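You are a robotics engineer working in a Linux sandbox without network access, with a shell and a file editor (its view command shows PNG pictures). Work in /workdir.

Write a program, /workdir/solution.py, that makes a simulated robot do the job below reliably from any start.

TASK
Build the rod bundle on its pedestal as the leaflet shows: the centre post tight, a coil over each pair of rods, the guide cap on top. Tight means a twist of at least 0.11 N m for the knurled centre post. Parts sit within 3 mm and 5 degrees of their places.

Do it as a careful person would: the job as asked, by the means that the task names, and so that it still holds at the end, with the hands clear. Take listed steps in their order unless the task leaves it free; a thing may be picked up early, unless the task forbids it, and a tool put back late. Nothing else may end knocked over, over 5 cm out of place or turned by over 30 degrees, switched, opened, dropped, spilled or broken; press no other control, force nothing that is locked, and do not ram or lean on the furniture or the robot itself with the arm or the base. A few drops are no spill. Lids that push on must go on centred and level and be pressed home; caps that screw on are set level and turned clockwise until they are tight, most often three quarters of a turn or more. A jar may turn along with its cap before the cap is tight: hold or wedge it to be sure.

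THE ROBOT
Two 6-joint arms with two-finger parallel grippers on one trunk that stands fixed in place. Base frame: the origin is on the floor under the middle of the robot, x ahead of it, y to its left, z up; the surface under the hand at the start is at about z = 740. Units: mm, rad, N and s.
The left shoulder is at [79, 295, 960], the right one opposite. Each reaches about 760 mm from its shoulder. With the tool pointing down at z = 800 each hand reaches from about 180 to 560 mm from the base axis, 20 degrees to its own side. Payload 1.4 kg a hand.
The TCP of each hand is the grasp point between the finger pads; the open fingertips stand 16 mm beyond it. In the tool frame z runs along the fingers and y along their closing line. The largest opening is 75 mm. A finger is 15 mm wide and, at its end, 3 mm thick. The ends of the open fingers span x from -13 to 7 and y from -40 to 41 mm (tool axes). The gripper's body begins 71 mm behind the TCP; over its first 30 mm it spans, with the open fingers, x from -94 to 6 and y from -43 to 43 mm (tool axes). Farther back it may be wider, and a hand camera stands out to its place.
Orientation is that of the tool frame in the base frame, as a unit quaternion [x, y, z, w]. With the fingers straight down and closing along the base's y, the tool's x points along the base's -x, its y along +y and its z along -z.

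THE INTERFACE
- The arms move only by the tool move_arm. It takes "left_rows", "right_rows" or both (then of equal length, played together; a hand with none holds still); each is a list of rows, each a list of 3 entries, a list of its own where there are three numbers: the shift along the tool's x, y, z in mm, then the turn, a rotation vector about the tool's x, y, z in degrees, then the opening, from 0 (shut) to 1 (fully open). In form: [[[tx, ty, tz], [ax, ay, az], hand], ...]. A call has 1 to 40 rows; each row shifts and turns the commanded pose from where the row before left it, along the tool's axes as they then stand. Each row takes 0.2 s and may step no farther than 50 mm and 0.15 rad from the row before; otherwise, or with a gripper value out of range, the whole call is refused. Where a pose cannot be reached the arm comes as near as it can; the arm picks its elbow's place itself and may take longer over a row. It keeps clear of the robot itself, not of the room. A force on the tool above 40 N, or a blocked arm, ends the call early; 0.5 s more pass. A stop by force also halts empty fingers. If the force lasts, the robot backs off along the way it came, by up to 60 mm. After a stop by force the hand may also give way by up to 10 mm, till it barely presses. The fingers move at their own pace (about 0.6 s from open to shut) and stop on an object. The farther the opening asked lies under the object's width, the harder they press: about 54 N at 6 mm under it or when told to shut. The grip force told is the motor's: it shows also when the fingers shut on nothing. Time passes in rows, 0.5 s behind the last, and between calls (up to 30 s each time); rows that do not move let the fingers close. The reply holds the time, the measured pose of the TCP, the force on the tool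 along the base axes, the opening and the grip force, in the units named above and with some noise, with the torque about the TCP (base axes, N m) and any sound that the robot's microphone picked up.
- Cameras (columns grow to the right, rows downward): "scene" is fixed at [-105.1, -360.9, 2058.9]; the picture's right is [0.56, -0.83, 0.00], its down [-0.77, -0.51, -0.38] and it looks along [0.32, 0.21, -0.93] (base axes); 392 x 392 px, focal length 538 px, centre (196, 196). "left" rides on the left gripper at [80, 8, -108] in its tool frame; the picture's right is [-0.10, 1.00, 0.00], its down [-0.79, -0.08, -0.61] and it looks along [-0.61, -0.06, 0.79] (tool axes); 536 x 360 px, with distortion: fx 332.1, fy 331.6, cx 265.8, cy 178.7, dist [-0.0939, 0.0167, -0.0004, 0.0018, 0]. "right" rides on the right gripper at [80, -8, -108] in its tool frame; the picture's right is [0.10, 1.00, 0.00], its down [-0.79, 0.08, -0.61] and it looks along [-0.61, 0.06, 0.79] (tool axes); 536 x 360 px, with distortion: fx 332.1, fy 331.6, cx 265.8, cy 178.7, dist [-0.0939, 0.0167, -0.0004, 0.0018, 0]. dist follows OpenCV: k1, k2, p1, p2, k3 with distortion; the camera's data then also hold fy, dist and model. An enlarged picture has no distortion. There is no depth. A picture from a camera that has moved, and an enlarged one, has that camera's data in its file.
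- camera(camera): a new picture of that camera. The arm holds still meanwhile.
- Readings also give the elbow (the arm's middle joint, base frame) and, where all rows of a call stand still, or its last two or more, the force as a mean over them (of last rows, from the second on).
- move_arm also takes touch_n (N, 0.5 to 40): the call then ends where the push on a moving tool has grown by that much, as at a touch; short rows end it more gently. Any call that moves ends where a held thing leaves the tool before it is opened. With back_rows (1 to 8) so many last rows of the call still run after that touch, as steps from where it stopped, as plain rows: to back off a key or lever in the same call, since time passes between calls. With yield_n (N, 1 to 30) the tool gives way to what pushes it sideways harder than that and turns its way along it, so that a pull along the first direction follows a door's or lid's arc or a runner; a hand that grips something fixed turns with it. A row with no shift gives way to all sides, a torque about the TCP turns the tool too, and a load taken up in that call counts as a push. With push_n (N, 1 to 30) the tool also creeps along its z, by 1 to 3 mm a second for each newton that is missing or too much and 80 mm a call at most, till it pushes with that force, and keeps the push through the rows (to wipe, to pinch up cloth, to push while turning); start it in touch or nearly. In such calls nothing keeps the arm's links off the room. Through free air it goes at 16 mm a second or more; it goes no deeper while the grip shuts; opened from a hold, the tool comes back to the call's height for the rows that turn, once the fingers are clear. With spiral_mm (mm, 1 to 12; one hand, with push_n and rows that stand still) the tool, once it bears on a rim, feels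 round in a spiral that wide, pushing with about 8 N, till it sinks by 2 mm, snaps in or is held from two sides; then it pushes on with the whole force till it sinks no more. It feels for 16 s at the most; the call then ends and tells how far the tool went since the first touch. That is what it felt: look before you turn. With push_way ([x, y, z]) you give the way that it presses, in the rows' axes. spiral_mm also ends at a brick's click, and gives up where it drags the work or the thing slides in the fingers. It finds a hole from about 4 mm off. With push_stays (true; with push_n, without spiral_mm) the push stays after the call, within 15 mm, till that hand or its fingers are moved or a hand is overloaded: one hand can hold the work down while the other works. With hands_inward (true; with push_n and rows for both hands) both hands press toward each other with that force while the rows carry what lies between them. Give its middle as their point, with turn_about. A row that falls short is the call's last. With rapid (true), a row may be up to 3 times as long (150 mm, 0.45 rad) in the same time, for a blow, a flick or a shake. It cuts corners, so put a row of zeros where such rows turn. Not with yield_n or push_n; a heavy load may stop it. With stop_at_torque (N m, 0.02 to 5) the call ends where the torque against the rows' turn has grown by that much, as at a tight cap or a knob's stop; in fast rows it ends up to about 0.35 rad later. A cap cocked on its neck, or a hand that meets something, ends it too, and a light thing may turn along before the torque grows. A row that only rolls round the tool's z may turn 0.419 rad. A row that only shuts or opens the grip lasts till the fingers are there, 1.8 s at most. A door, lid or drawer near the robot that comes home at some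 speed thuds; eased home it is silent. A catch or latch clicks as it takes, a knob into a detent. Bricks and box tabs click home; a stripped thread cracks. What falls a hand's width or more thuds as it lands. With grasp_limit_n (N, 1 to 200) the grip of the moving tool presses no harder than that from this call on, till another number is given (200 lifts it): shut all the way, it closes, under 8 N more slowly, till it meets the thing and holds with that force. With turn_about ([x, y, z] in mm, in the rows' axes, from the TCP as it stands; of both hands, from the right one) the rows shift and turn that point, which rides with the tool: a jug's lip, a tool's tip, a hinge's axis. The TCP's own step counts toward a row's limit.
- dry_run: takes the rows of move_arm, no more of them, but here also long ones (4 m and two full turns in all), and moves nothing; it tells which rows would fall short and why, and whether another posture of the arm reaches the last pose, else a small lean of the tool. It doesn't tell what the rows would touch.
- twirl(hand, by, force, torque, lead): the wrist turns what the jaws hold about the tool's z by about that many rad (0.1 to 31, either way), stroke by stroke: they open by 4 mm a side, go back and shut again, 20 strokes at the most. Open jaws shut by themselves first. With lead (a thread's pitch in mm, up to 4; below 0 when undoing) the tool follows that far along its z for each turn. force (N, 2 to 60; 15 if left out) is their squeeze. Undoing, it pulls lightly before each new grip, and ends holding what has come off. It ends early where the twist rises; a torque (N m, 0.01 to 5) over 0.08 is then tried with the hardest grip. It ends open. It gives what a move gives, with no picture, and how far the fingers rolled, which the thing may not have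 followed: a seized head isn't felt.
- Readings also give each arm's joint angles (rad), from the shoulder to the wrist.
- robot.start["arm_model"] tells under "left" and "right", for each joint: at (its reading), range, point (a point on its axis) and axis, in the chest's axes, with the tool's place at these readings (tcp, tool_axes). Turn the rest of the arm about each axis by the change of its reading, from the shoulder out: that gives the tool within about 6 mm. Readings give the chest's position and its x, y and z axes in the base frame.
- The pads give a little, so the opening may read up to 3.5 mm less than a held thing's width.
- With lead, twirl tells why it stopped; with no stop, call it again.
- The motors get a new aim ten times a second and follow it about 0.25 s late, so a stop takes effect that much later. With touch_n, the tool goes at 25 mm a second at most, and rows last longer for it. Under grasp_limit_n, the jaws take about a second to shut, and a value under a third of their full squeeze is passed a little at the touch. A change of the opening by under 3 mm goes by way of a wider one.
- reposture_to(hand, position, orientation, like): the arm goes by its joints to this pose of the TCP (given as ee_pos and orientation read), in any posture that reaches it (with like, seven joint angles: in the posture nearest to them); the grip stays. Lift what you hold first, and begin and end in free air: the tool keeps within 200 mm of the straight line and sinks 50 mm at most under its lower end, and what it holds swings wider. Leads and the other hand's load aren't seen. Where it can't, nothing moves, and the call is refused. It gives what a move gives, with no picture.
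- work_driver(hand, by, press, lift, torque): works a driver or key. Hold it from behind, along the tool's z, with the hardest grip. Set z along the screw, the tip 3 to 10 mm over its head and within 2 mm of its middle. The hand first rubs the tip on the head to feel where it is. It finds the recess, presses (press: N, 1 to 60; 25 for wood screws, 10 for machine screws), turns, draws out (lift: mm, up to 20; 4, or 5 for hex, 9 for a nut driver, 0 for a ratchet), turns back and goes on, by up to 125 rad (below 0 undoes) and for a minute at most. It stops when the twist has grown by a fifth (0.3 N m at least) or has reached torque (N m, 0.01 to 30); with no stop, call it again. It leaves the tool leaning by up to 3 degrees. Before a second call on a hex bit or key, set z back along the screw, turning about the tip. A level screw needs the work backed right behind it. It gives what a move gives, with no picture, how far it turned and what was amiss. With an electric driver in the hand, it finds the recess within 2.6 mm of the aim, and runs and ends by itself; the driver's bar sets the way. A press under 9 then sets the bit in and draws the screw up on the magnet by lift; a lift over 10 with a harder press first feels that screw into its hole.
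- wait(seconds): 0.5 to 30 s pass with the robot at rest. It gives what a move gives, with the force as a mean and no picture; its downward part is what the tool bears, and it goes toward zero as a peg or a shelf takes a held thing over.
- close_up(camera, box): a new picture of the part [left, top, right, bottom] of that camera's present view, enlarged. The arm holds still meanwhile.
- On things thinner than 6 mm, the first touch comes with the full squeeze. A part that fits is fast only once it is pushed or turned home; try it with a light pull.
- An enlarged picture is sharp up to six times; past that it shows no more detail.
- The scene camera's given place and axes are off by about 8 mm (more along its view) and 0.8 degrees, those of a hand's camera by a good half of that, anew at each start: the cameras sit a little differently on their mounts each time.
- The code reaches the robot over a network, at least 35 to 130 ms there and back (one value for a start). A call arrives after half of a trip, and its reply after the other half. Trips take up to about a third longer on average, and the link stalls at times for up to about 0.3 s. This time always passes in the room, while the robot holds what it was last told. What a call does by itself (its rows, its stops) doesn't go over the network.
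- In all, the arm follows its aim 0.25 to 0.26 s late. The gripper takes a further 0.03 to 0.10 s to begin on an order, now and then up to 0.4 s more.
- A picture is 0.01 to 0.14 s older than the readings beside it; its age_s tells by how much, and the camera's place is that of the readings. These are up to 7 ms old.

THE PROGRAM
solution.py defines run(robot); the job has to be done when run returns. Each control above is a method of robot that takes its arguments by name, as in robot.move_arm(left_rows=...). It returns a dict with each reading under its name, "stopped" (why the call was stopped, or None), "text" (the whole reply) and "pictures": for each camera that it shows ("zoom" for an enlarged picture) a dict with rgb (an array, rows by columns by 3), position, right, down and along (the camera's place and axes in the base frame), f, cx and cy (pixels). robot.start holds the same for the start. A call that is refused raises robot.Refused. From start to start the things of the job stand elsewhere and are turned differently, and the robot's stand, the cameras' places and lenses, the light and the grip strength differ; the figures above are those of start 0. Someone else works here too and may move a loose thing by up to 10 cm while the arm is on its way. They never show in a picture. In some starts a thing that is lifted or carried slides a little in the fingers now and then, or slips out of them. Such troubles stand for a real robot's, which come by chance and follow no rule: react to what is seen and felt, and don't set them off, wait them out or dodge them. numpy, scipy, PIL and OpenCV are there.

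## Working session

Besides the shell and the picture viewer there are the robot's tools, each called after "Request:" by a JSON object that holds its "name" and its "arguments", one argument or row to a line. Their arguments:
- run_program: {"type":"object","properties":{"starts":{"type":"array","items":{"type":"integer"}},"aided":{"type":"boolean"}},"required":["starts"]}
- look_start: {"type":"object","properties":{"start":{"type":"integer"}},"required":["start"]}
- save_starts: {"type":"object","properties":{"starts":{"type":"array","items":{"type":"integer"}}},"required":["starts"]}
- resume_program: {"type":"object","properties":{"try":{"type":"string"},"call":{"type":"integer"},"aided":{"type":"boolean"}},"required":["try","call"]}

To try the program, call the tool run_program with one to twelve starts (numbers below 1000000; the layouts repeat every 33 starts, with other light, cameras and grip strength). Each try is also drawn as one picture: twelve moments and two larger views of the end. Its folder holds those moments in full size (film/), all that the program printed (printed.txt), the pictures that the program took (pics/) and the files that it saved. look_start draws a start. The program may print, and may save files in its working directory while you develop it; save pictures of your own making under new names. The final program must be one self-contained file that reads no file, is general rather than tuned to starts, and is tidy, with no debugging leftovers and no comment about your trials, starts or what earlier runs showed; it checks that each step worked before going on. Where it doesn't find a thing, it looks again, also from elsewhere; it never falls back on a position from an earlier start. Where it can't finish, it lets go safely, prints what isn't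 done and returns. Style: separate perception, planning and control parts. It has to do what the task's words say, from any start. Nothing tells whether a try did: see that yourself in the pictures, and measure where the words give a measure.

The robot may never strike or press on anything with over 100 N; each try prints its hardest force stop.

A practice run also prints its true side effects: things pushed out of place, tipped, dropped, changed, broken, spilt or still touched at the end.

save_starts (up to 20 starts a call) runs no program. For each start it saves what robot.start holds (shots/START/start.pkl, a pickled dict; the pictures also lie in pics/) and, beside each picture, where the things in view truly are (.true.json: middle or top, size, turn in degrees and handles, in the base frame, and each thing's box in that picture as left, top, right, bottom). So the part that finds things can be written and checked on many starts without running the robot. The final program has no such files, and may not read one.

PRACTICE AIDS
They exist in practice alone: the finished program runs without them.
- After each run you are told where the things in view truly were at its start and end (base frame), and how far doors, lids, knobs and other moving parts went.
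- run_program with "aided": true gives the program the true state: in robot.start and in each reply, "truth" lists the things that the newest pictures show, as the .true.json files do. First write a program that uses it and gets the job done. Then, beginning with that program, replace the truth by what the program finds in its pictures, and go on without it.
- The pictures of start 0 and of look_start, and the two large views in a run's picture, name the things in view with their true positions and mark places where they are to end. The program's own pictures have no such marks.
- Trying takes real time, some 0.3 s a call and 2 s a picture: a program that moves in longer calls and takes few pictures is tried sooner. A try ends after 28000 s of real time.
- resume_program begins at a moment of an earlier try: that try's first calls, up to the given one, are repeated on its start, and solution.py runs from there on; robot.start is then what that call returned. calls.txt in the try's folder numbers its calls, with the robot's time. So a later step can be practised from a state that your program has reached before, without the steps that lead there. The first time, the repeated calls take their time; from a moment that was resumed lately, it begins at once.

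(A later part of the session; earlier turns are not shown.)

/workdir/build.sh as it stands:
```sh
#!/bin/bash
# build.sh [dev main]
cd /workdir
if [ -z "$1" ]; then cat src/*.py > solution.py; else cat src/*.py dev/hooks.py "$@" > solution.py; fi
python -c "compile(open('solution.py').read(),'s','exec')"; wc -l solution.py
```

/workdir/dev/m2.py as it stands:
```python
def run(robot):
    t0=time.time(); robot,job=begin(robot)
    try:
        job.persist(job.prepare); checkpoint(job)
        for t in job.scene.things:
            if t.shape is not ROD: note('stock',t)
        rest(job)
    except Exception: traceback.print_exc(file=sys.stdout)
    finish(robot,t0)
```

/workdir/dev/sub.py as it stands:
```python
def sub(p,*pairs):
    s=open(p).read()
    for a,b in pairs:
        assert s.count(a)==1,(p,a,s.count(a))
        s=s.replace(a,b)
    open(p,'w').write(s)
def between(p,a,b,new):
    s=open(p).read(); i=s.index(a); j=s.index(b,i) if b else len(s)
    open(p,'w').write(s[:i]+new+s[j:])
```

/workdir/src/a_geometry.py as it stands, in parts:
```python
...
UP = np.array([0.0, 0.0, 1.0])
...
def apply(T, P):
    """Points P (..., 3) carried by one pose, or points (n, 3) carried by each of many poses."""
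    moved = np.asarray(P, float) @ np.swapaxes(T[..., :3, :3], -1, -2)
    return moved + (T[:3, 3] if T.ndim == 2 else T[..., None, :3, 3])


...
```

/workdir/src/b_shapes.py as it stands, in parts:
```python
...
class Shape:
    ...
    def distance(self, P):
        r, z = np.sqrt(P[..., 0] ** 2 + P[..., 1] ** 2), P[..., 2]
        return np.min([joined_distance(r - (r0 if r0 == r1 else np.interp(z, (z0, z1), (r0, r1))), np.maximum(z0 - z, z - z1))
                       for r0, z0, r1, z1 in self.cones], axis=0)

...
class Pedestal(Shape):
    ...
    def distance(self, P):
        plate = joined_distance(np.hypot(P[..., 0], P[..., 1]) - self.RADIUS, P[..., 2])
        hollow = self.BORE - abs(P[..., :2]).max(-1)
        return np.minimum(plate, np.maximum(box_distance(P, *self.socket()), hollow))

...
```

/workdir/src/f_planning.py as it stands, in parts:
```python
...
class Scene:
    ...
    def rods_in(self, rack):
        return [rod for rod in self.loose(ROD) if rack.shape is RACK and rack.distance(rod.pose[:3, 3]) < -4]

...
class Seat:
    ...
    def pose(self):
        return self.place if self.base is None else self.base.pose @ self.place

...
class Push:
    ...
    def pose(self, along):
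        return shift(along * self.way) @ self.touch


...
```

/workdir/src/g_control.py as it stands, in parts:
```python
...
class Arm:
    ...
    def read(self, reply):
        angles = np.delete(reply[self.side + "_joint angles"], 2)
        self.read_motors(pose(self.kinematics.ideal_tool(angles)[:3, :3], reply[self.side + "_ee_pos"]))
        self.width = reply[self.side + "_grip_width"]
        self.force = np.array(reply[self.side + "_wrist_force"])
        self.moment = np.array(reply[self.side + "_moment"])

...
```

Request:
{"name": "run_program", "arguments": {
  "starts": [18,25],
  "aided": true
}}

```text
start 18: the program ran to its end; ended at 301 s after 167 calls; force stops 0; side effects: none; picture: runs/026_start18/film.png
truly, at the start (base frame, mm): rod collar middle [480.0, -264.0, 780.0], turned -169.0 degrees; blue-tipped rod middle [416.0, 254.0, 810.0], turned -86.0 degrees; blue-tipped rod middle [419.0, 216.0, 810.0], turned -86.0 degrees; blue-tipped rod middle [421.0, 178.0, 810.0], turned -86.0 degrees; blue-tipped rod middle [424.0, 140.0, 810.0], turned -86.0 degrees; blue-tipped rod middle [460.0, 257.0, 810.0], turned -86.0 degrees; blue-tipped rod middle [463.0, 219.0, 810.0], turned -86.0 degrees; blue-tipped rod middle [465.0, 181.0, 810.0], turned -86.0 degrees; blue-tipped rod middle [468.0, 143.0, 810.0], turned -86.0 degrees; tied copper coil middle [530.0, 94.0, 750.0], turned 130.0 degrees; tied copper coil middle [676.0, 248.0, 757.0], turned 180.0 degrees; tied copper coil middle [376.0, 459.0, 757.0], turned 46.0 degrees; tied copper coil middle [467.0, 323.0, 750.0], turned -90.0 degrees; guide cap middle [281.0, -239.0, 757.0], turned -56.0 degrees; knurled centre post middle [303.0, -19.0, 772.0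], turned 95.0 degrees; rod board middle [414.0, 197.0, 753.0], turned -86.0 degrees
truly, at the end (base frame, mm): rod collar middle [430.0, -10.0, 805.0], turned -91.0 degrees; blue-tipped rod middle [416.0, 254.0, 810.0], turned -86.0 degrees; blue-tipped rod middle [419.0, 216.0, 810.0], turned -86.0 degrees; blue-tipped rod middle [421.0, 178.0, 810.0], turned -86.0 degrees; blue-tipped rod middle [424.0, 140.0, 810.0], turned -83.0 degrees; blue-tipped rod middle [460.0, 257.0, 810.0], turned -86.0 degrees; blue-tipped rod middle [463.0, 219.0, 810.0], turned -86.0 degrees; blue-tipped rod middle [465.0, 181.0, 810.0], turned -86.0 degrees; blue-tipped rod middle [468.0, 143.0, 810.0], turned -86.0 degrees; tied copper coil middle [530.0, 94.0, 750.0], turned 130.0 degrees; tied copper coil middle [676.0, 248.0, 757.0], turned 180.0 degrees; tied copper coil middle [376.0, 459.0, 757.0], turned 46.0 degrees; tied copper coil middle [467.0, 323.0, 750.0], turned -90.0 degrees; guide cap middle [281.0, -239.0, 757.0], turned -56.0 degrees; knurled centre post middle [430.0, -10.0, 858.0], turned 3.0 degrees; rod board middle [414.0, 197.0, 753.0], turned -86.0 degrees
t hand): the torque grew by the amount asked; the commanded pose is now the measured one | right joints allow a turn about the tool's z of: [2.618, -1.571] / stopped in row 8 (right hand): the torque grew by the amount asked; the commanded pose is now the measured one
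[132 238s] turn: 3.97 True 21.60 [  7.   4. -11.]
[142 248s] tighten: [ 0. 14. 20. 44.]
[146 252s] see: pedestal [430.5 -13.4 755.7] tilt 0.2 sc 1.00/70 [ 0.8  0.4 -0.3 -0.  -0.2 -0.2]
[146 252s] see: collar [429.7 -13.8 805.7] tilt 0.2 sc 0.97/210 [ 0.4  0.3  0.3 -0.2  0.4 -1. ]
[146 252s] confirm: post [428.9 -14.3 857.3] tilt 0.8 sc 0.88/96 [ 0.1 -0.2 -0.6 -0.6 -0.4  0. ] 0.54 True
[148 257s] see: pedestal [429.8 -14.5 755.4] tilt 0.3 sc 1.00/109 [ 0.2 -0.7 -0.6 -0.2 -0.1 -0. ]
[148 257s] confirm: collar [429.5 -13.7 805.3] tilt 0.6 sc 0.89/158 [-0.   0.  -0.2  0.6  0.  -1. ] 0.30 True
checkpoint 148
[151 265s] inspect: rod [425.1 137.3 808.3] tilt 0.3 sc 0.78/50
[153 267s] inspect1: rod [423.6  22.3 763.2] tilt 74.7 sc 0.53/29
[153 267s] inspect2: rod [423.6  22.3 763.2] tilt 74.7 sc 0.53/29
Setback: the rod is out of the fingers' reach
[155 276s] inspect: rod [422.9 176.9 809.1] tilt 2.6 sc 0.85/61
[157 278s] inspect1: rod [444.3 223.3 809.5] tilt 17.3 sc 0.54/39
[157 278s] inspect2: rod [444.3 223.3 809.5] tilt 17.3 sc 0.54/39
[157 278s] grasp: left cost 7.2 w 7/31 pitch 20 h 100 rod [444.3 223.3 809.5] tilt 17.3 sc 0.54/0
[159 284s] above: rod [448.5 225.4 809.8] tilt 17.7 sc 0.24/18 [ 2.   3.7  0.7 -0.2  0.5 -0. ]
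Setback: the rod isn't where it was
[161 288s] search: 
[163 294s] search: 
[165 296s] inspect: rod [420.2 177.  808.7] tilt 0.7 sc 0.84/91
[167 301s] inspect1: rod [385.2  48.4 751.8] tilt 97.0 sc 0.72/21
[167 301s] inspect2: rod [385.2  48.4 751.8] tilt 97.0 sc 0.72/21
Setback: the rod is out of the fingers' reach
Setback: the rod is out of the fingers' reach
Setback: the rod is out of the fingers' reach
Setback: the rod is out of the fingers' reach
Setback: the rod is out of the fingers' reach
Traceback (most recent call last):
  File "solution.py", line 2592, in run
    rest(job)
    ~~~~^^^^^
  File "solution.py", line 2582, in rest
    job.persist(job.screw_on if shape is POST else job.fit,seat); checkpoint(job)
    ~~~~~~~~~~~^^^^^^^^^^^^^^^^^^^^^^^^^^^^^^^^^^^^^^^^^^^^^^^^^
  File "solution.py", line 2463, in persist
    raise Unfinished(reason)
<run_path>.Unfinished: the rod is out of the fingers' reach
real 513 sim 300.8 calls 167 {'move_arm': 395, 'close_up': 58}

start 25: the program ran to its end; ended at 572 s after 340 calls; force stops 0; side effects: none; picture: runs/026_start25/film.png
truly, at the start (base frame, mm): rod collar middle [384.0, -221.0, 772.0], turned -10.0 degrees; blue-tipped rod middle [519.0, 206.0, 810.0], turned -86.0 degrees; blue-tipped rod middle [521.0, 168.0, 810.0], turned -86.0 degrees; blue-tipped rod middle [524.0, 130.0, 810.0], turned -86.0 degrees; blue-tipped rod middle [527.0, 92.0, 810.0], turned -86.0 degrees; blue-tipped rod middle [562.0, 209.0, 810.0], turned -86.0 degrees; blue-tipped rod middle [565.0, 171.0, 810.0], turned -86.0 degrees; blue-tipped rod middle [568.0, 133.0, 810.0], turned -86.0 degrees; blue-tipped rod middle [570.0, 95.0, 810.0], turned -86.0 degrees; tied copper coil middle [360.0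, 265.0, 757.0], turned -105.0 degrees; tied copper coil middle [583.0, 382.0, 757.0], turned 74.0 degrees; tied copper coil middle [388.0, 16.0, 757.0], turned 18.0 degrees; tied copper coil middle [438.0, 100.0, 765.0], turned 97.0 degrees; guide cap middle [580.0, -331.0, 765.0], turned 140.0 degrees; knurled centre post middle [485.0, -399.0, 780.0], turned -100.0 degrees; setting pedestal middle [530.0, -60.0, 761.0], turned -90.0 degrees
truly, at the end (base frame, mm): rod collar middle [530.0, -60.0, 805.0], turned 0.0 degrees; blue-tipped rod middle [558.0, -50.0, 846.0], turned -124.0 degrees; blue-tipped rod middle [520.0, -88.0, 846.0], turned -124.0 degrees; blue-tipped rod middle [539.0, -88.0, 846.0], turned -76.0 degrees; blue-tipped rod middle [558.0, -70.0, 846.0], turned -43.0 degrees; blue-tipped rod middle [561.0, 208.0, 810.0], turned -86.0 degrees; blue-tipped rod middle [564.0, 171.0, 810.0], turned -88.0 degrees; blue-tipped rod middle [567.0, 133.0, 810.0], turned -86.0 degrees; blue-tipped rod middle [570.0, 95.0, 810.0], turned -86.0 degrees; tied copper coil middle [360.0, 265.0, 757.0], turned -105.0 degrees; tied copper coil middle [583.0, 382.0, 757.0], turned 74.0 degrees; tied copper coil middle [388.0, 16.0, 757.0], turned 18.0 degrees; tied copper coil middle [438.0, 99.0, 765.0], turned 97.0 degrees; guide cap middle [580.0, -331.0, 765.0], turned 140.0 degrees; knurled centre post middle [530.0, -60.0, 858.0], turned -26.0 degrees; rod board middle [516.0, 148.0, 753.0], turned -86.0 degrees
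0/0
[276 463s] above: rod [544.8 133.2 814.3] tilt 0.4 sc 0.78/78 [ 3.3  0.5  1.   0.3  0.4 -0. ]
[281 469s] closed: 1.83 0.10 [-0.  -0.7  1.7  0.3 -0.1 -0.1]
Setback: the fingers missed the rod
[284 476s] inspect: rack [553.5 149.1 756. ] tilt 0.1 sc 0.95/80
[284 476s] grasp: left cost 8.6 w 7/31 pitch 40 h 64 rod [532.8 128.6 808.9] tilt 0.0 sc 0.60/0
[286 478s] above: rod [540.8 123.5 808.1] tilt 0.1 sc 0.41/40 [ 7.9 -5.1 -0.8 -0.   0.1  0. ]
Setback: the rod isn't where it was
[288 480s] search: 
[290 485s] search: 
[292 488s] inspect: rod [574.6  98.  807.9] tilt 2.6 sc 0.84/81
[294 492s] inspect1: rod [574.7  97.5 807.5] tilt 2.7 sc 0.44/82
[294 492s] inspect2: rod [574.7  97.5 807.5] tilt 2.7 sc 0.44/82
Setback: the rod isn't where it was
[296 495s] search: 
[298 498s] search: 
[300 503s] search: 
[302 506s] search: 
[304 508s] search: 
[306 511s] search: 
[308 514s] search: 
[310 516s] search: 
[313 522s] search: 
[315 524s] search: 
[317 528s] search: 
[319 530s] search: 
[321 532s] search: 
[324 540s] inspect: rod [587.6  96.7 808.1] tilt 0.5 sc 0.81/22
[326 543s] inspect1: rod [682.7  60.7 798. ] tilt 29.2 sc 0.61/25
[326 543s] inspect2: rod [682.7  60.7 798. ] tilt 29.2 sc 0.61/25
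[326 543s] grasp: left cost 18.0 w 7/31 pitch 70 h 64 rod [682.7  60.7 798. ] tilt 29.2 sc 0.61/0
[328 547s] above: rod [679.3  59.9 796.6] tilt 29.2 sc 0.45/31 [-1.7  0.8 -2.5 -1.1 -0.1  0. ]
Setback: the rod isn't where it was
[330 553s] search: 
[332 556s] search: 
[334 558s] inspect: rod [578.9 129.7 808.7] tilt 0.4 sc 0.69/44
[336 561s] inspect1: rod [1406.9  825.7  745.8] tilt 87.6 sc 0.86/25
[336 561s] inspect2: rod [1406.9  825.7  745.8] tilt 87.6 sc 0.86/25
Setback: the rod is out of the fingers' reach
[338 564s] inspect: rod [592.4 144.8 806.6] tilt 9.5 sc 0.96/45
[338 564s] grasp: left cost 10.0 w 7/31 pitch 40 h 82 rod [592.4 144.8 806.6] tilt 9.5 sc 0.96/75
[340 572s] above: rod [582.6 139.7 808.4] tilt 10.2 sc 0.39/18 [ 7.2 -7.   3.5  0.1  0.7 -0. ]
Setback: the rod isn't where it was
Traceback (most recent call last):
  File "solution.py", line 2592, in run
    rest(job)
    ~~~~^^^^^
  File "solution.py", line 2582, in rest
    job.persist(job.screw_on if shape is POST else job.fit,seat); checkpoint(job)
    ~~~~~~~~~~~^^^^^^^^^^^^^^^^^^^^^^^^^^^^^^^^^^^^^^^^^^^^^^^^^
  File "solution.py", line 2463, in persist
    raise Unfinished(reason)
<run_path>.Unfinished: the rod isn't where it was
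real 850 sim 571.8 calls 340 {'move_arm': 683, 'close_up': 102}
```

```bash
cd /workdir; grep -v " see: " runs/026_start18/printed.txt | cut -c1-170 | head -60; echo ======; grep -v " see: " runs/026_start25/printed.txt | cut -c1-170 | grep -v STOP | head -150
```

```text
[12 16s] fingers: 1.00 [ 0.1 -1.6 -0.9]
[24 33s] fingers: 1.00 [-5.  -0.4  3.4]
[38 55s] calibrated: right 12 pedestal [431.7 -15.1 756. ] tilt 0.0 sc 0.93/0
[53 78s] calibrated: left 19 pedestal [429.6 -13.7 756. ] tilt 0.0 sc 1.00/0
checkpoint 53
[53 78s] stock: pedestal [429.6 -13.7 756. ] tilt 0.0 sc 1.00/0
[53 78s] stock: leaflet [668.6 -40.4 873.4] tilt 0.0 sc 0.00/0
[53 78s] stock: rack [444.6 195.5 755.7] tilt 0.1 sc 0.97/93
[53 78s] stock: collar [ 482.8 -259.8  779. ] tilt 19.4 sc 0.61/170
[53 78s] stock: post [302.7 -22.8 774.3] tilt 0.8 sc 0.97/106
[53 78s] stock: cap [ 278.6 -240.5  756.4] tilt 0.6 sc 0.90/238
[53 78s] stock: coil [469.6 320.8 750. ] tilt 94.9 sc 1.00/76
[53 78s] stock: coil [379.6 455.  760.8] tilt 1.1 sc 0.88/67
[53 78s] stock: coil [525.9  89.8 754.2] tilt 90.5 sc 1.00/76
[53 78s] stock: coil [682.6 243.3 754.7] tilt 82.1 sc 1.00/76
[56 86s] inspect: collar [ 481.  -264.4  780.7] tilt 20.8 sc 0.34/90
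[56 86s] inspect: collar [ 475.4 -268.8  778.9] tilt 0.3 sc 0.88/222
[56 86s] grasp: right cost 2.3 w 24/48 pitch 10 h 13 collar [ 475.4 -268.8  778.9] tilt 0.3 sc 0.88/170
[58 89s] above: collar [ 475.4 -268.4  778.8] tilt 0.4 sc 0.87/254 [ 0.1  0.3 -0.1 -0.1 -0.1  0.1]
[62 94s] closed: 1.84 23.60 [ 1.2 -0.6  1.9  0.3  0.   0. ]
[64 97s] place: collar [429.6 -13.7 806. ] 0 0.72
[66 103s] held: collar [429.2 -12.8 842.3] tilt 0.3 sc 0.89/204 [ 0.3 -0.  -0.5 -0.2  0.1  0. ]
[67 105s] peck: [ 4.   2.3 -0.7] [-2.3 -0.6  1. ]
[68 105s] held: collar [435.5 -13.3 813.5] tilt 0.5 sc 0.85/196 [-0.   0.   0.  -0.  -0.1  0. ]
[68 105s] miss: [ 5.9  1.2 -0.2] 0.37
[69 107s] peck: [-1.2  0.1 -6.4] [-0.9 -0.9 -1.6]
[70 108s] sink: [-0.9  0.3  0.7] 0.00 [ 1.  -0.1 -0.4]
[74 112s] confirm: collar [429.3 -14.1 805.4] tilt 0.5 sc 0.90/260 [-0.3 -0.3 -0.1  0.4 -0.3  0.1] 0.16 True
checkpoint 74
[76 116s] inspect: post [302.8 -20.9 768.2] tilt 0.2 sc 0.89/97
[76 116s] grasp: right cost 3.3 w 22/46 pitch 10 h 17 post [302.8 -20.9 768.2] tilt 0.2 sc 0.89/106
[78 121s] above: post [300.4 -19.7 768.3] tilt 0.8 sc 0.93/103 [-1.9  1.2  0.1 -0.2 -0.9  0.3]
[81 124s] closed: 1.93 20.90 [-2.2  0.6  0.4  0.1  0.1 -0. ]
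[83 127s] place: post [429.1 -14.2 830.9] 0 1.51
[85 132s] held: post [430.8 -12.6 902.8] tilt 1.0 sc 0.94/67 [-0.1  0.3 -0.9 -0.1  0.7  0.4]
[86 135s] peck: [ 0.4  0.4 -8.9] [-2.4 -2.8  2. ]
[90 138s] confirm: post [429.2 -14.4 863.3] tilt 0.7 sc 0.92/102 [ 0.2  0.2  0.4  0.2 -0.1  0. ] 0.54 True
[90 138s] stroke: right 33
[96 155s] turn: 0.62 False 21.40 [-3. -9.  9.]
[102 170s] turn: 1.24 False 21.20 [-11.   5.   1.]
[107 183s] turn: 1.87 False 21.10 [-11.  -3.   5.]
[113 197s] turn: 2.49 False 21.20 [-15.  -7.   4.]
[120 212s] turn: 3.11 False 21.10 [-17.  -8.   5.]
[127 228s] turn: 3.73 False 21.00 [  2. -16.   4.]
   [132] move_arm {'rapid': True, 'stop_at_torque': 0.08} STOP: stopped in row 8 (right hand): the torque grew by the amount asked; the commanded pose is now the measured
[132 238s] turn: 3.97 True 21.60 [  7.   4. -11.]
[142 248s] tighten: [ 0. 14. 20. 44.]
[146 252s] confirm: post [428.9 -14.3 857.3] tilt 0.8 sc 0.88/96 [ 0.1 -0.2 -0.6 -0.6 -0.4  0. ] 0.54 True
[148 257s] confirm: collar [429.5 -13.7 805.3] tilt 0.6 sc 0.89/158 [-0.   0.  -0.2  0.6  0.  -1. ] 0.30 True
checkpoint 148
[151 265s] inspect: rod [425.1 137.3 808.3] tilt 0.3 sc 0.78/50
[153 267s] inspect1: rod [423.6  22.3 763.2] tilt 74.7 sc 0.53/29
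[153 267s] inspect2: rod [423.6  22.3 763.2] tilt 74.7 sc 0.53/29
Setback: the rod is out of the fingers' reach
[155 276s] inspect: rod [422.9 176.9 809.1] tilt 2.6 sc 0.85/61
[157 278s] inspect1: rod [444.3 223.3 809.5] tilt 17.3 sc 0.54/39
[157 278s] inspect2: rod [444.3 223.3 809.5] tilt 17.3 sc 0.54/39
[157 278s] grasp: left cost 7.2 w 7/31 pitch 20 h 100 rod [444.3 223.3 809.5] tilt 17.3 sc 0.54/0
[159 284s] above: rod [448.5 225.4 809.8] tilt 17.7 sc 0.24/18 [ 2.   3.7  0.7 -0.2  0.5 -0. ]
Setback: the rod isn't where it was
======
[12 16s] fingers: 1.00 [-6.6  0.4  4. ]
[24 34s] fingers: 1.00 [-7.5  0.   0.2]
[38 53s] calibrated: right 12 pedestal [540.7 -67.  756. ] tilt 0.0 sc 1.00/0
[53 73s] calibrated: left 19 pedestal [538.6 -63.3 756. ] tilt 0.0 sc 1.00/0
checkpoint 53
[53 73s] stock: pedestal [538.6 -63.3 756. ] tilt 0.0 sc 1.00/0
[53 73s] stock: leaflet [791.5 -60.8 873.4] tilt 0.0 sc 0.00/0
[53 73s] stock: rack [555.7 147.7 756.3] tilt 0.2 sc 0.99/86
[53 73s] stock: collar [ 390.  -222.6  774. ] tilt 1.6 sc 0.90/272
[53 73s] stock: post [ 509.7 -420.6  756.3] tilt 91.8 sc 0.73/90
[53 73s] stock: cap [ 585.  -334.4  766.4] tilt 0.1 sc 0.86/227
[53 73s] stock: coil [396.1  14.9 760.4] tilt 2.5 sc 1.00/60
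[53 73s] stock: coil [369.6 261.7 761.3] tilt 0.7 sc 0.99/75
[53 73s] stock: coil [449.4  97.8 762.9] tilt 1.0 sc 1.00/60
[53 73s] stock: coil [592.4 378.1 760.4] tilt 0.7 sc 1.00/76
[56 81s] inspect: collar [ 390.8 -223.   771. ] tilt 0.4 sc 0.87/251
[56 81s] inspect: collar [ 390.8 -223.   771. ] tilt 0.4 sc 0.87/251
[56 81s] inspect: collar [ 390.8 -223.   771. ] tilt 0.4 sc 0.87/251
[56 81s] grasp: right cost 2.8 w 24/48 pitch 20 h 13 collar [ 390.8 -223.   771. ] tilt 0.4 sc 0.87/272
[58 85s] above: collar [ 390.7 -222.5  771.6] tilt 0.3 sc 0.88/238 [-0.1  0.5  0.6  0.4  0.1 -0. ]
[61 89s] closed: 1.35 23.20 [ 0.3  1.1 -0.4 -0.1  0.1 -0.3]
[63 91s] place: collar [538.6 -63.3 806. ] 0 0.94
[65 98s] held: collar [541.1 -61.6 841.7] tilt 0.6 sc 0.90/204 [ 0.2  0.  -0.1  0.   0.1  0. ]
[66 100s] peck: [-1.  -0.9 -9.1] [ 1.8  1.5 -0.9]
[67 101s] sink: [-1.1 -1.  -0.8] 0.00 [4.4 1.1 0.6]
[71 104s] confirm: collar [538.4 -63.4 805.5] tilt 0.4 sc 0.82/236 [-0.1 -0.1  0.   0.2 -0.4  0.5] 0.21 True
checkpoint 71
[73 112s] inspect: post [ 506.8 -418.6  756. ] tilt 92.1 sc 0.21/27
[73 112s] inspect: post [ 489.7 -405.9  773.4] tilt 0.8 sc 0.89/97
[73 112s] grasp: right cost 3.1 w 22/46 pitch 20 h 17 post [ 489.7 -405.9  773.4] tilt 0.8 sc 0.89/90
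[75 116s] above: post [ 491.1 -402.7  776.6] tilt 0.6 sc 0.96/107 [ 1.   2.9  3.2 -0.6  0.7  0. ]
[78 120s] closed: 1.78 20.80 [-0.2  1.6  1.   0.   0.  -0.1]
[80 122s] place: post [538.3 -63.5 831. ] 0 1.90
[82 129s] held: post [539.  -61.8 899.6] tilt 1.0 sc 0.93/69 [-1.5  0.1 -0.9 -0.1  0.2  0.3]
[83 131s] peck: [ 0.1 -0.8 -1.6] [3.1 1.9 5.4]
[84 132s] more: [ 0.1 -0.8 -2.3] [3.1 0.9 7.6]
[85 132s] held: post [540.2 -65.7 867.9] tilt 0.8 sc 0.89/66 [ 0.  -0.  -0.1  0.  -0.1 -0. ]
[85 132s] miss: [ 2.6 -2.1 -0.4] -0.15
[86 135s] peck: [-0.9  0.2 -5.7] [6.4 3.1 2.9]
[90 138s] confirm: post [538.2 -63.7 862.8] tilt 0.5 sc 0.92/100 [ 0.2 -0.  -0.2 -0.  -0.1 -0. ] 0.54 True
[90 138s] stroke: right 19
[95 149s] turn: 0.35 False 21.70 [ 3. -2.  6.]
[102 161s] turn: 0.70 False 21.20 [-8.  8.  5.]
[107 171s] turn: 1.05 False 21.10 [-10.  10.   4.]
[113 183s] turn: 1.40 False 21.40 [-4. 11.  3.]
[118 194s] turn: 1.75 False 21.30 [-10.   7.   5.]
[123 204s] turn: 2.10 False 21.60 [-8.  9.  6.]
[128 216s] turn: 2.45 False 21.10 [-9.  6.  5.]
[133 227s] turn: 2.80 False 21.40 [-13.   4.   0.]
[139 239s] turn: 3.15 False 21.20 [-8.  9.  3.]
[144 249s] turn: 3.50 False 21.50 [-6. 10.  4.]
[149 259s] turn: 3.85 False 21.60 [-11.   8.   7.]
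[156 269s] turn: 4.04 True 21.10 [ 3.  4. -9.]
[169 283s] tighten: [ 0. 12. 17. 19. 22. 23. 41.]
[173 288s] confirm: post [538.1 -63.8 857.9] tilt 0.6 sc 0.92/103 [-0.1 -0.6 -0.1 -0.8  0.2 -0. ] 0.54 True
[175 292s] confirm: collar [538.7 -63.3 805.4] tilt 0.5 sc 0.90/185 [ 0.1  0.  -0.1  0.5 -0.1 -1.2] 0.25 True
checkpoint 175
[177 299s] inspect: rod [539.1  88.5 807.9] tilt 0.9 sc 0.83/39
[179 302s] inspect1: rod [539.2  88.7 808.3] tilt 0.5 sc 0.73/66
[179 302s] inspect2: rod [539.2  88.7 808.3] tilt 0.5 sc 0.73/66
[179 302s] grasp: right cost 8.8 w 7/23 pitch 40 h 64 rod [539.2  88.7 808.3] tilt 0.5 sc 0.73/0
[181 304s] above: rod [536.6  88.7 808.7] tilt 1.2 sc 0.90/85 [-1.2  0.2  0.4  0.2 -1.3  0. ]
[184 308s] closed: 1.82 6.30 [-0.9  0.5  0.4  0.3  0.1  0.2]
[186 311s] place: rod [566.8 -73.7 785.8] 8 5.14
[188 317s] held: rod [569.6 -72.9 892.5] tilt 0.1 sc 0.93/50 [ 1.3  0.   0.4 -0.1  1.3  0.4]
[189 319s] peck: [-3.6 -0.6 -9.3] [-7.4 -1.1  0.2]
[190 320s] sink: [-2.7 -0.7  6.7] 8.00 [-2.  -0.4 -0.3]
[194 324s] confirm: rod [565.8 -75.5 845.6] tilt 1.9 sc 0.89/80 [ 0.1 -0.1 -0.2  1.1 -0.9  0. ] 0.22 True
checkpoint 194
[197 330s] inspect: rod [535.  125.8 810.3] tilt 1.7 sc 0.87/90
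[197 330s] grasp: right cost 9.2 w 7/23 pitch 40 h 64 rod [535.  125.8 810.3] tilt 1.7 sc 0.87/0
[199 332s] above: rod [532.3 126.4 809.8] tilt 2.5 sc 0.91/81 [-2.2  1.5 -0.4  0.9 -0.4 -0. ]
[204 338s] closed: 3.11 6.40 [ 0.8 -1.   2.3  0.2 -0.4  0.2]
[206 341s] place: rod [547.7 -91.8 785.6] 8 5.19
[208 346s] held: rod [550.  -92.6 896. ] tilt 1.5 sc 0.90/44 [-0.4  0.3 -0.3 -0.1 -0.4  0.7]
[209 349s] peck: [ -1.   -0.3 -10.1] [2.2 1.1 2. ]
[210 350s] sink: [-0.   0.1  8.4] 8.00 [1.1 1.1 1.5]
[214 353s] confirm: rod [546.8 -93.2 845.4] tilt 1.5 sc 0.85/77 [ 0.1 -0.2 -0.3  0.7 -0.8 -0. ] 0.22 True
checkpoint 214
[218 362s] inspect: rod [527.1 204.9 808.8] tilt 1.1 sc 0.71/52
[220 365s] inspect1: rod [528.2 205.1 807.9] tilt 1.4 sc 0.59/59
[220 365s] inspect2: rod [528.2 205.1 807.9] tilt 1.4 sc 0.59/59
[220 365s] grasp: left cost 10.4 w 7/31 pitch 50 h 64 rod [528.2 205.1 807.9] tilt 1.4 sc 0.59/0
[222 370s] above: rod [527.  205.8 808. ] tilt 0.2 sc 0.97/86 [ 0.3  1.1  0.1  0.3 -1.5 -0. ]
[225 374s] closed: 1.98 6.30 [ 0.3 -0.5  1.7  0.  -0.   0.3]
[227 376s] place: rod [567.4 -54.2 786. ] 0 7.46
[229 383s] held: rod [566.7 -57.3 897.9] tilt 2.4 sc 0.96/47 [-1.2 -0.1 -0.1  0.1 -2.3 -0.5]
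[230 385s] peck: [ -0.8   2.5 -13.2] [10.5 -3.4  3.6]
[231 386s] sink: [-1.5  2.3  2.3] 0.00 [1.5 0.3 5.9]
[235 390s] confirm: rod [566.5 -53.5 845.3] tilt 0.8 sc 0.92/77 [-0.4 -0.  -0.7 -1.1 -0.3 -0. ] 0.22 True
checkpoint 235
[238 397s] inspect: rod [530.  166.2 809. ] tilt 1.4 sc 0.85/80
[238 397s] grasp: left cost 10.0 w 7/31 pitch 50 h 64 rod [530.  166.2 809. ] tilt 1.4 sc 0.85/0
[240 404s] above: rod [529.4 166.4 808.1] tilt 0.4 sc 0.90/78 [-0.7  1.7 -0.9  1.3  0.2 -0. ]
[243 407s] closed: 1.36 6.50 [ 2.3 -0.3  0.3  0.3  0.4  0. ]
[245 410s] place: rod [528.1 -91.2 785.6] 8 6.76
[247 416s] held: rod [532.  -89.  895.1] tilt 2.5 sc 0.96/47 [-1.2  0.  -0.2 -0.  -2.   0.1]
[248 419s] peck: [-1.  -2.9 -9. ] [ 2.1 -2.6  2.6]
[249 420s] sink: [-0.4 -3.5  9.9] 8.00 [ 0.  -0.8  0.7]
[253 424s] confirm: rod [527.2 -91.3 845. ] tilt 0.9 sc 0.85/82 [-0.   0.1 -0.6 -0.2 -0.7  0. ] 0.22 True
checkpoint 253
[256 430s] inspect: rod [579.2  91.4 809.4] tilt 1.0 sc 0.77/74
[258 432s] inspect1: rod [666.4 104.3 790.7] tilt 46.5 sc 0.66/21
[258 432s] inspect2: rod [666.4 104.3 790.7] tilt 46.5 sc 0.66/21
[258 432s] grasp: left cost 16.5 w 7/31 pitch -10 h 100 rod [666.4 104.3 790.7] tilt 46.5 sc 0.66/0
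[260 436s] above: rod [661.6 101.9 789.9] tilt 47.3 sc 0.47/7 [ 2.6  2.9  2.7 -0.2  0.8 -0. ]
Setback: the rod isn't where it was
[262 440s] search: 
[264 444s] search: 
[266 449s] search: 
[268 454s] search: 
[270 455s] search: 
[272 459s] inspect: rod [543.1 129.8 813. ] tilt 0.5 sc 0.65/70
[274 461s] inspect1: rod [541.1 133.  813.3] tilt 0.2 sc 0.60/83
[274 461s] inspect2: rod [541.1 133.  813.3] tilt 0.2 sc 0.60/83
[274 461s] grasp: left cost 8.5 w 7/31 pitch 40 h 64 rod [541.1 133.  813.3] tilt 0.2 sc 0.60/0
[276 463s] above: rod [544.8 133.2 814.3] tilt 0.4 sc 0.78/78 [ 3.3  0.5  1.   0.3  0.4 -0. ]
[281 469s] closed: 1.83 0.10 [-0.  -0.7  1.7  0.3 -0.1 -0.1]
Setback: the fingers missed the rod
[284 476s] inspect: rack [553.5 149.1 756. ] tilt 0.1 sc 0.95/80
[284 476s] grasp: left cost 8.6 w 7/31 pitch 40 h 64 rod [532.8 128.6 808.9] tilt 0.0 sc 0.60/0
[286 478s] above: rod [540.8 123.5 808.1] tilt 0.1 sc 0.41/40 [ 7.9 -5.1 -0.8 -0.   0.1  0. ]
Setback: the rod isn't where it was
[288 480s] search: 
[290 485s] search: 
[292 488s] inspect: rod [574.6  98.  807.9] tilt 2.6 sc 0.84/81
[294 492s] inspect1: rod [574.7  97.5 807.5] tilt 2.7 sc 0.44/82
[294 492s] inspect2: rod [574.7  97.5 807.5] tilt 2.7 sc 0.44/82
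Setback: the rod isn't where it was
[296 495s] search: 
[298 498s] search: 
[300 503s] search: 
[302 506s] search: 
[304 508s] search: 
[306 511s] search: 
[308 514s] search: 
[310 516s] search: 
[313 522s] search: 
[315 524s] search: 
[317 528s] search: 
[319 530s] search: 
[321 532s] search: 
[324 540s] inspect: rod [587.6  96.7 808.1] tilt 0.5 sc 0.81/22
[326 543s] inspect1: rod [682.7  60.7 798. ] tilt 29.2 sc 0.61/25
[326 543s] inspect2: rod [682.7  60.7 798. ] tilt 29.2 sc 0.61/25
[326 543s] grasp: left cost 18.0 w 7/31 pitch 70 h 64 rod [682.7  60.7 798. ] tilt 29.2 sc 0.61/0
[328 547s] above: rod [679.3  59.9 796.6] tilt 29.2 sc 0.45/31 [-1.7  0.8 -2.5 -1.1 -0.1  0. ]
Setback: the rod isn't where it was
[330 553s] search: 
[332 556s] search: 
```

```bash
cd /workdir && python - <<'EOF'
exec(open('dev/sub.py').read())
sub('src/f_planning.py',
('rack.distance(rod.pose[:3, 3]) < -4]','rack.distance(apply(rod.pose, 8 * UP)) < 0]'))
EOF
./build.sh dev/m2.py
```

```text
2594 solution.py
```

Request:
{"name": "run_program", "arguments": {
  "starts": [51,58],
  "aided": true
}}

```text
start 51: the program ran to its end; ended at 109 s after 66 calls; force stops 0; side effects: none; picture: runs/027_start51/film.png
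truly, at the start (base frame, mm): rod collar middle [480.0, -264.0, 780.0], turned -169.0 degrees; blue-tipped rod middle [416.0, 254.0, 810.0], turned -86.0 degrees; blue-tipped rod middle [419.0, 216.0, 810.0], turned -86.0 degrees; blue-tipped rod middle [421.0, 178.0, 810.0], turned -86.0 degrees; blue-tipped rod middle [424.0, 140.0, 810.0], turned -86.0 degrees; blue-tipped rod middle [460.0, 257.0, 810.0], turned -86.0 degrees; blue-tipped rod middle [463.0, 219.0, 810.0], turned -86.0 degrees; blue-tipped rod middle [465.0, 181.0, 810.0], turned -86.0 degrees; blue-tipped rod middle [468.0, 143.0, 810.0], turned -86.0 degrees; tied copper coil middle [530.0, 94.0, 750.0], turned 130.0 degrees; tied copper coil middle [676.0, 248.0, 757.0], turned 180.0 degrees; tied copper coil middle [376.0, 459.0, 757.0], turned 46.0 degrees; tied copper coil middle [467.0, 323.0, 750.0], turned -90.0 degrees; guide cap middle [281.0, -239.0, 757.0], turned -56.0 degrees; knurled centre post middle [303.0, -19.0, 772.0], turned 95.0 degrees; rod board middle [414.0, 197.0, 753.0], turned -86.0 degrees
truly, at the end (base frame, mm): rod collar middle [480.0, -264.0, 780.0], turned -169.0 degrees; blue-tipped rod middle [416.0, 254.0, 810.0], turned -86.0 degrees; blue-tipped rod middle [419.0, 216.0, 810.0], turned -86.0 degrees; blue-tipped rod middle [421.0, 178.0, 810.0], turned -86.0 degrees; blue-tipped rod middle [424.0, 140.0, 810.0], turned -86.0 degrees; blue-tipped rod middle [460.0, 257.0, 810.0], turned -86.0 degrees; blue-tipped rod middle [463.0, 219.0, 810.0], turned -86.0 degrees; blue-tipped rod middle [465.0, 181.0, 810.0], turned -86.0 degrees; blue-tipped rod middle [468.0, 143.0, 810.0], turned -86.0 degrees; tied copper coil middle [530.0, 94.0, 750.0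], turned 130.0 degrees; tied copper coil middle [676.0, 248.0, 757.0], turned 180.0 degrees; tied copper coil middle [376.0, 459.0, 757.0], turned 46.0 degrees; tied copper coil middle [467.0, 323.0, 750.0], turned -90.0 degrees; guide cap middle [281.0, -239.0, 757.0], turned -56.0 degrees; knurled centre post middle [303.0, -19.0, 772.0], turned 95.0 degrees; rod board middle [414.0, 197.0, 753.0], turned -86.0 degrees
's z of: [2.793, -1.396] / the right forearm leant on something, up to 26 N / head pan, tilt: [0.154, 1.115] / stops so far: 3 / stopped in row 4 (right hand): the arm was blocked (forearm on something outside); the commanded pose is now the measured one
Setback: stopped in row 4 (right hand): the arm was blocked (forearm on something outside); the commanded pose is now the measured one
   [64] move_arm {} STOP: stopped in row 2 (right hand): the arm was blocked; the commanded pose is now the measured one | right joints allow a turn about the tool's z of: [2.793, -1.222] / the right forearm leant on something, up to 11 N / head pan, tilt: [0.154, 1.115] / stops so far: 4 / stopped in row 2 (right hand): the arm was blocked; the commanded pose is now the measured one
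Setback: stopped in row 2 (right hand): the arm was blocked; the commanded pose is now the measured one
   [65] move_arm {} STOP: stopped in row 3 (right hand): the arm was blocked (forearm on something outside); the commanded pose is now the measured one | right joints allow a turn about the tool's z of: [2.793, -1.222] / the right forearm leant on something, up to 34 N / head pan, tilt: [0.154, 1.115] / stops so far: 5 / stopped in row 3 (right hand): the arm was blocked (forearm on something outside); the commanded pose is now the measured one
Setback: stopped in row 3 (right hand): the arm was blocked (forearm on something outside); the commanded pose is now the measured one
   [66] move_arm {} STOP: stopped in row 5 (right hand): the arm was blocked; the commanded pose is now the measured one | right joints allow a turn about the tool's z of: [2.618, -1.571] / the right forearm leant on something, up to 10 N / head pan, tilt: [0.154, 1.115] / stops so far: 6 / stopped in row 5 (right hand): the arm was blocked; the commanded pose is now the measured one
Setback: stopped in row 5 (right hand): the arm was blocked; the commanded pose is now the measured one
Traceback (most recent call last):
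  File "solution.py", line 2592, in run
    rest(job)
    ~~~~^^^^^
  File "solution.py", line 2582, in rest
    job.persist(job.screw_on if shape is POST else job.fit,seat); checkpoint(job)
    ~~~~~~~~~~~^^^^^^^^^^^^^^^^^^^^^^^^^^^^^^^^^^^^^^^^^^^^^^^^^
  File "solution.py", line 2463, in persist
    raise Unfinished(reason)
<run_path>.Unfinished: stopped in row 5 (right hand): the arm was blocked; the commanded pose is now the measured one
real 149 sim 108.5 calls 66 {'move_arm': 101, 'close_up': 32}

start 58: the program ran to its end; ended at 862 s after 498 calls; force stops 0; side effects: none; picture: runs/027_start58/film.png
truly, at the start (base frame, mm): rod collar middle [384.0, -221.0, 772.0], turned -10.0 degrees; blue-tipped rod middle [519.0, 206.0, 810.0], turned -86.0 degrees; blue-tipped rod middle [521.0, 168.0, 810.0], turned -86.0 degrees; blue-tipped rod middle [524.0, 130.0, 810.0], turned -86.0 degrees; blue-tipped rod middle [527.0, 92.0, 810.0], turned -86.0 degrees; blue-tipped rod middle [562.0, 209.0, 810.0], turned -86.0 degrees; blue-tipped rod middle [565.0, 171.0, 810.0], turned -86.0 degrees; blue-tipped rod middle [568.0, 133.0, 810.0], turned -86.0 degrees; blue-tipped rod middle [570.0, 95.0, 810.0], turned -86.0 degrees; tied copper coil middle [360.0, 265.0, 757.0], turned -105.0 degrees; tied copper coil middle [583.0, 382.0, 757.0], turned 74.0 degrees; tied copper coil middle [388.0, 16.0, 757.0], turned 18.0 degrees; tied copper coil middle [438.0, 100.0, 765.0], turned 97.0 degrees; guide cap middle [580.0, -331.0, 765.0], turned 140.0 degrees; knurled centre post middle [485.0, -399.0, 780.0], turned -100.0 degrees; rod board middle [517.0, 148.0, 753.0], turned -86.0 degrees
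truly, at the end (base frame, mm): rod collar middle [530.0, -60.0, 805.0], turned 1.0 degrees; blue-tipped rod middle [539.0, -31.0, 846.0], turned -78.0 degrees; blue-tipped rod middle [558.0, -69.0, 846.0], turned -75.0 degrees; blue-tipped rod middle [558.0, -50.0, 846.0], turned -148.0 degrees; blue-tipped rod middle [572.0, 178.0, 744.0], turned 5.0 degrees; blue-tipped rod middle [540.0, -88.0, 846.0], turned -123.0 degrees; blue-tipped rod middle [502.0, -70.0, 846.0], turned -56.0 degrees; blue-tipped rod middle [520.0, -32.0, 846.0], turned -96.0 degrees; blue-tipped rod middle [521.0, -88.0, 846.0], turned -168.0 degrees; tied copper coil middle [360.0, 265.0, 757.0], turned -105.0 degrees; tied copper coil middle [387.0, 13.0, 757.0], turned 22.0 degrees; tied copper coil middle [348.0, 115.0, 750.0], turned 106.0 degrees; guide cap middle [580.0, -331.0, 765.0], turned 140.0 degrees; knurled centre post middle [530.0, -60.0, 858.0], turned -45.0 degrees; rod board middle [455.0, 140.0, 753.0], turned -90.0 degrees; setting pedestal middle [530.0, -60.0, 761.0], turned -90.0 degrees
 ]
[445 767s] see: pedestal [538.5 -59.8 756. ] tilt 0.0 sc 0.00/0 [0. 0. 0. 0. 0. 0.]
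[445 767s] see: collar [538.5 -59.9 805.5] tilt 0.6 sc 0.00/0 [0. 0. 0. 0. 0. 0.]
[445 767s] see: rod [586.8 128.3 741.7] tilt 89.5 sc 0.85/71 [ 1.  -0.7 -0.5  0.1 -0.   0. ]
[448 772s] pushed: [ 0.1  3.5 -1.2] [ 8.9 -3.3 -1.4]
Setback: the rod had to be pushed clear
[452 779s] search: 
[454 781s] search: 
[456 784s] search: 
[458 788s] inspect: rod [603.1 132.9 746.5] tilt 87.0 sc 0.80/82
[460 791s] inspect1: rod [603.1 132.9 745.7] tilt 87.1 sc 0.71/121
[460 791s] inspect2: rod [603.1 132.9 745.7] tilt 87.1 sc 0.71/121
[460 791s] push: left -6.89 [0.3 1.  0. ] 60.00 [ 0.5 -0.1 -0.9] [-0.2 -1.  -0. ]
[463 800s] see: pedestal [538.5 -59.8 756. ] tilt 0.0 sc 0.00/0 [0. 0. 0. 0. 0. 0.]
[463 800s] see: collar [538.5 -59.9 805.5] tilt 0.6 sc 0.00/0 [0. 0. 0. 0. 0. 0.]
[463 800s] see: rod [602.7 132.9 745.1] tilt 87.1 sc 0.72/56 [ 0.7 -0.5 -0.1 -0.2 -0.  -0. ]
[468 807s] pushed: [ 0.9 -1.   0. ] [-5.9  0.4  1.1]
Setback: the rod had to be pushed clear
[472 815s] search: 
[474 820s] search: 
[476 823s] inspect: rod [626.  142.6 742.5] tilt 89.7 sc 0.81/74
[478 826s] inspect1: rod [626.3 141.6 741.6] tilt 89.5 sc 0.41/77
[478 826s] inspect2: rod [626.3 141.6 741.6] tilt 89.5 sc 0.41/77
Setback: the rod isn't where it was
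[480 829s] search: 
[482 833s] search: 
[484 835s] search: 
[486 838s] inspect: rod [624.3 145.2 744.1] tilt 90.0 sc 0.78/79
[488 842s] inspect1: rod [624.5 145.1 743.9] tilt 90.0 sc 0.76/99
[488 842s] inspect2: rod [624.5 145.1 743.9] tilt 90.0 sc 0.76/99
[488 842s] push: left -16.61 [-0.7  0.7  0. ] 60.00 [ 0.5  0.1 -0.9] [-0.2  1.  -0. ]
[491 853s] see: pedestal [538.5 -59.8 756. ] tilt 0.0 sc 0.00/0 [0. 0. 0. 0. 0. 0.]
[491 853s] see: collar [538.5 -59.9 805.5] tilt 0.6 sc 0.00/0 [0. 0. 0. 0. 0. 0.]
[491 853s] see: rod [625.1 144.9 743.5] tilt 90.0 sc 0.72/44 [ 0.4  0.3  0.2 -0.3 -0.   0. ]
[496 859s] pushed: [-0.9  0.8 -0.8] [ 4.2 -2.5 -0.8]
Setback: the rod had to be pushed clear
Traceback (most recent call last):
  File "solution.py", line 2592, in run
    rest(job)
    ~~~~^^^^^
  File "solution.py", line 2582, in rest
    job.persist(job.screw_on if shape is POST else job.fit,seat); checkpoint(job)
    ~~~~~~~~~~~^^^^^^^^^^^^^^^^^^^^^^^^^^^^^^^^^^^^^^^^^^^^^^^^^
  File "solution.py", line 2463, in persist
    raise Unfinished(reason)
<run_path>.Unfinished: the rod had to be pushed clear
real 1286 sim 862.1 calls 498 {'move_arm': 1051, 'close_up': 132}
```

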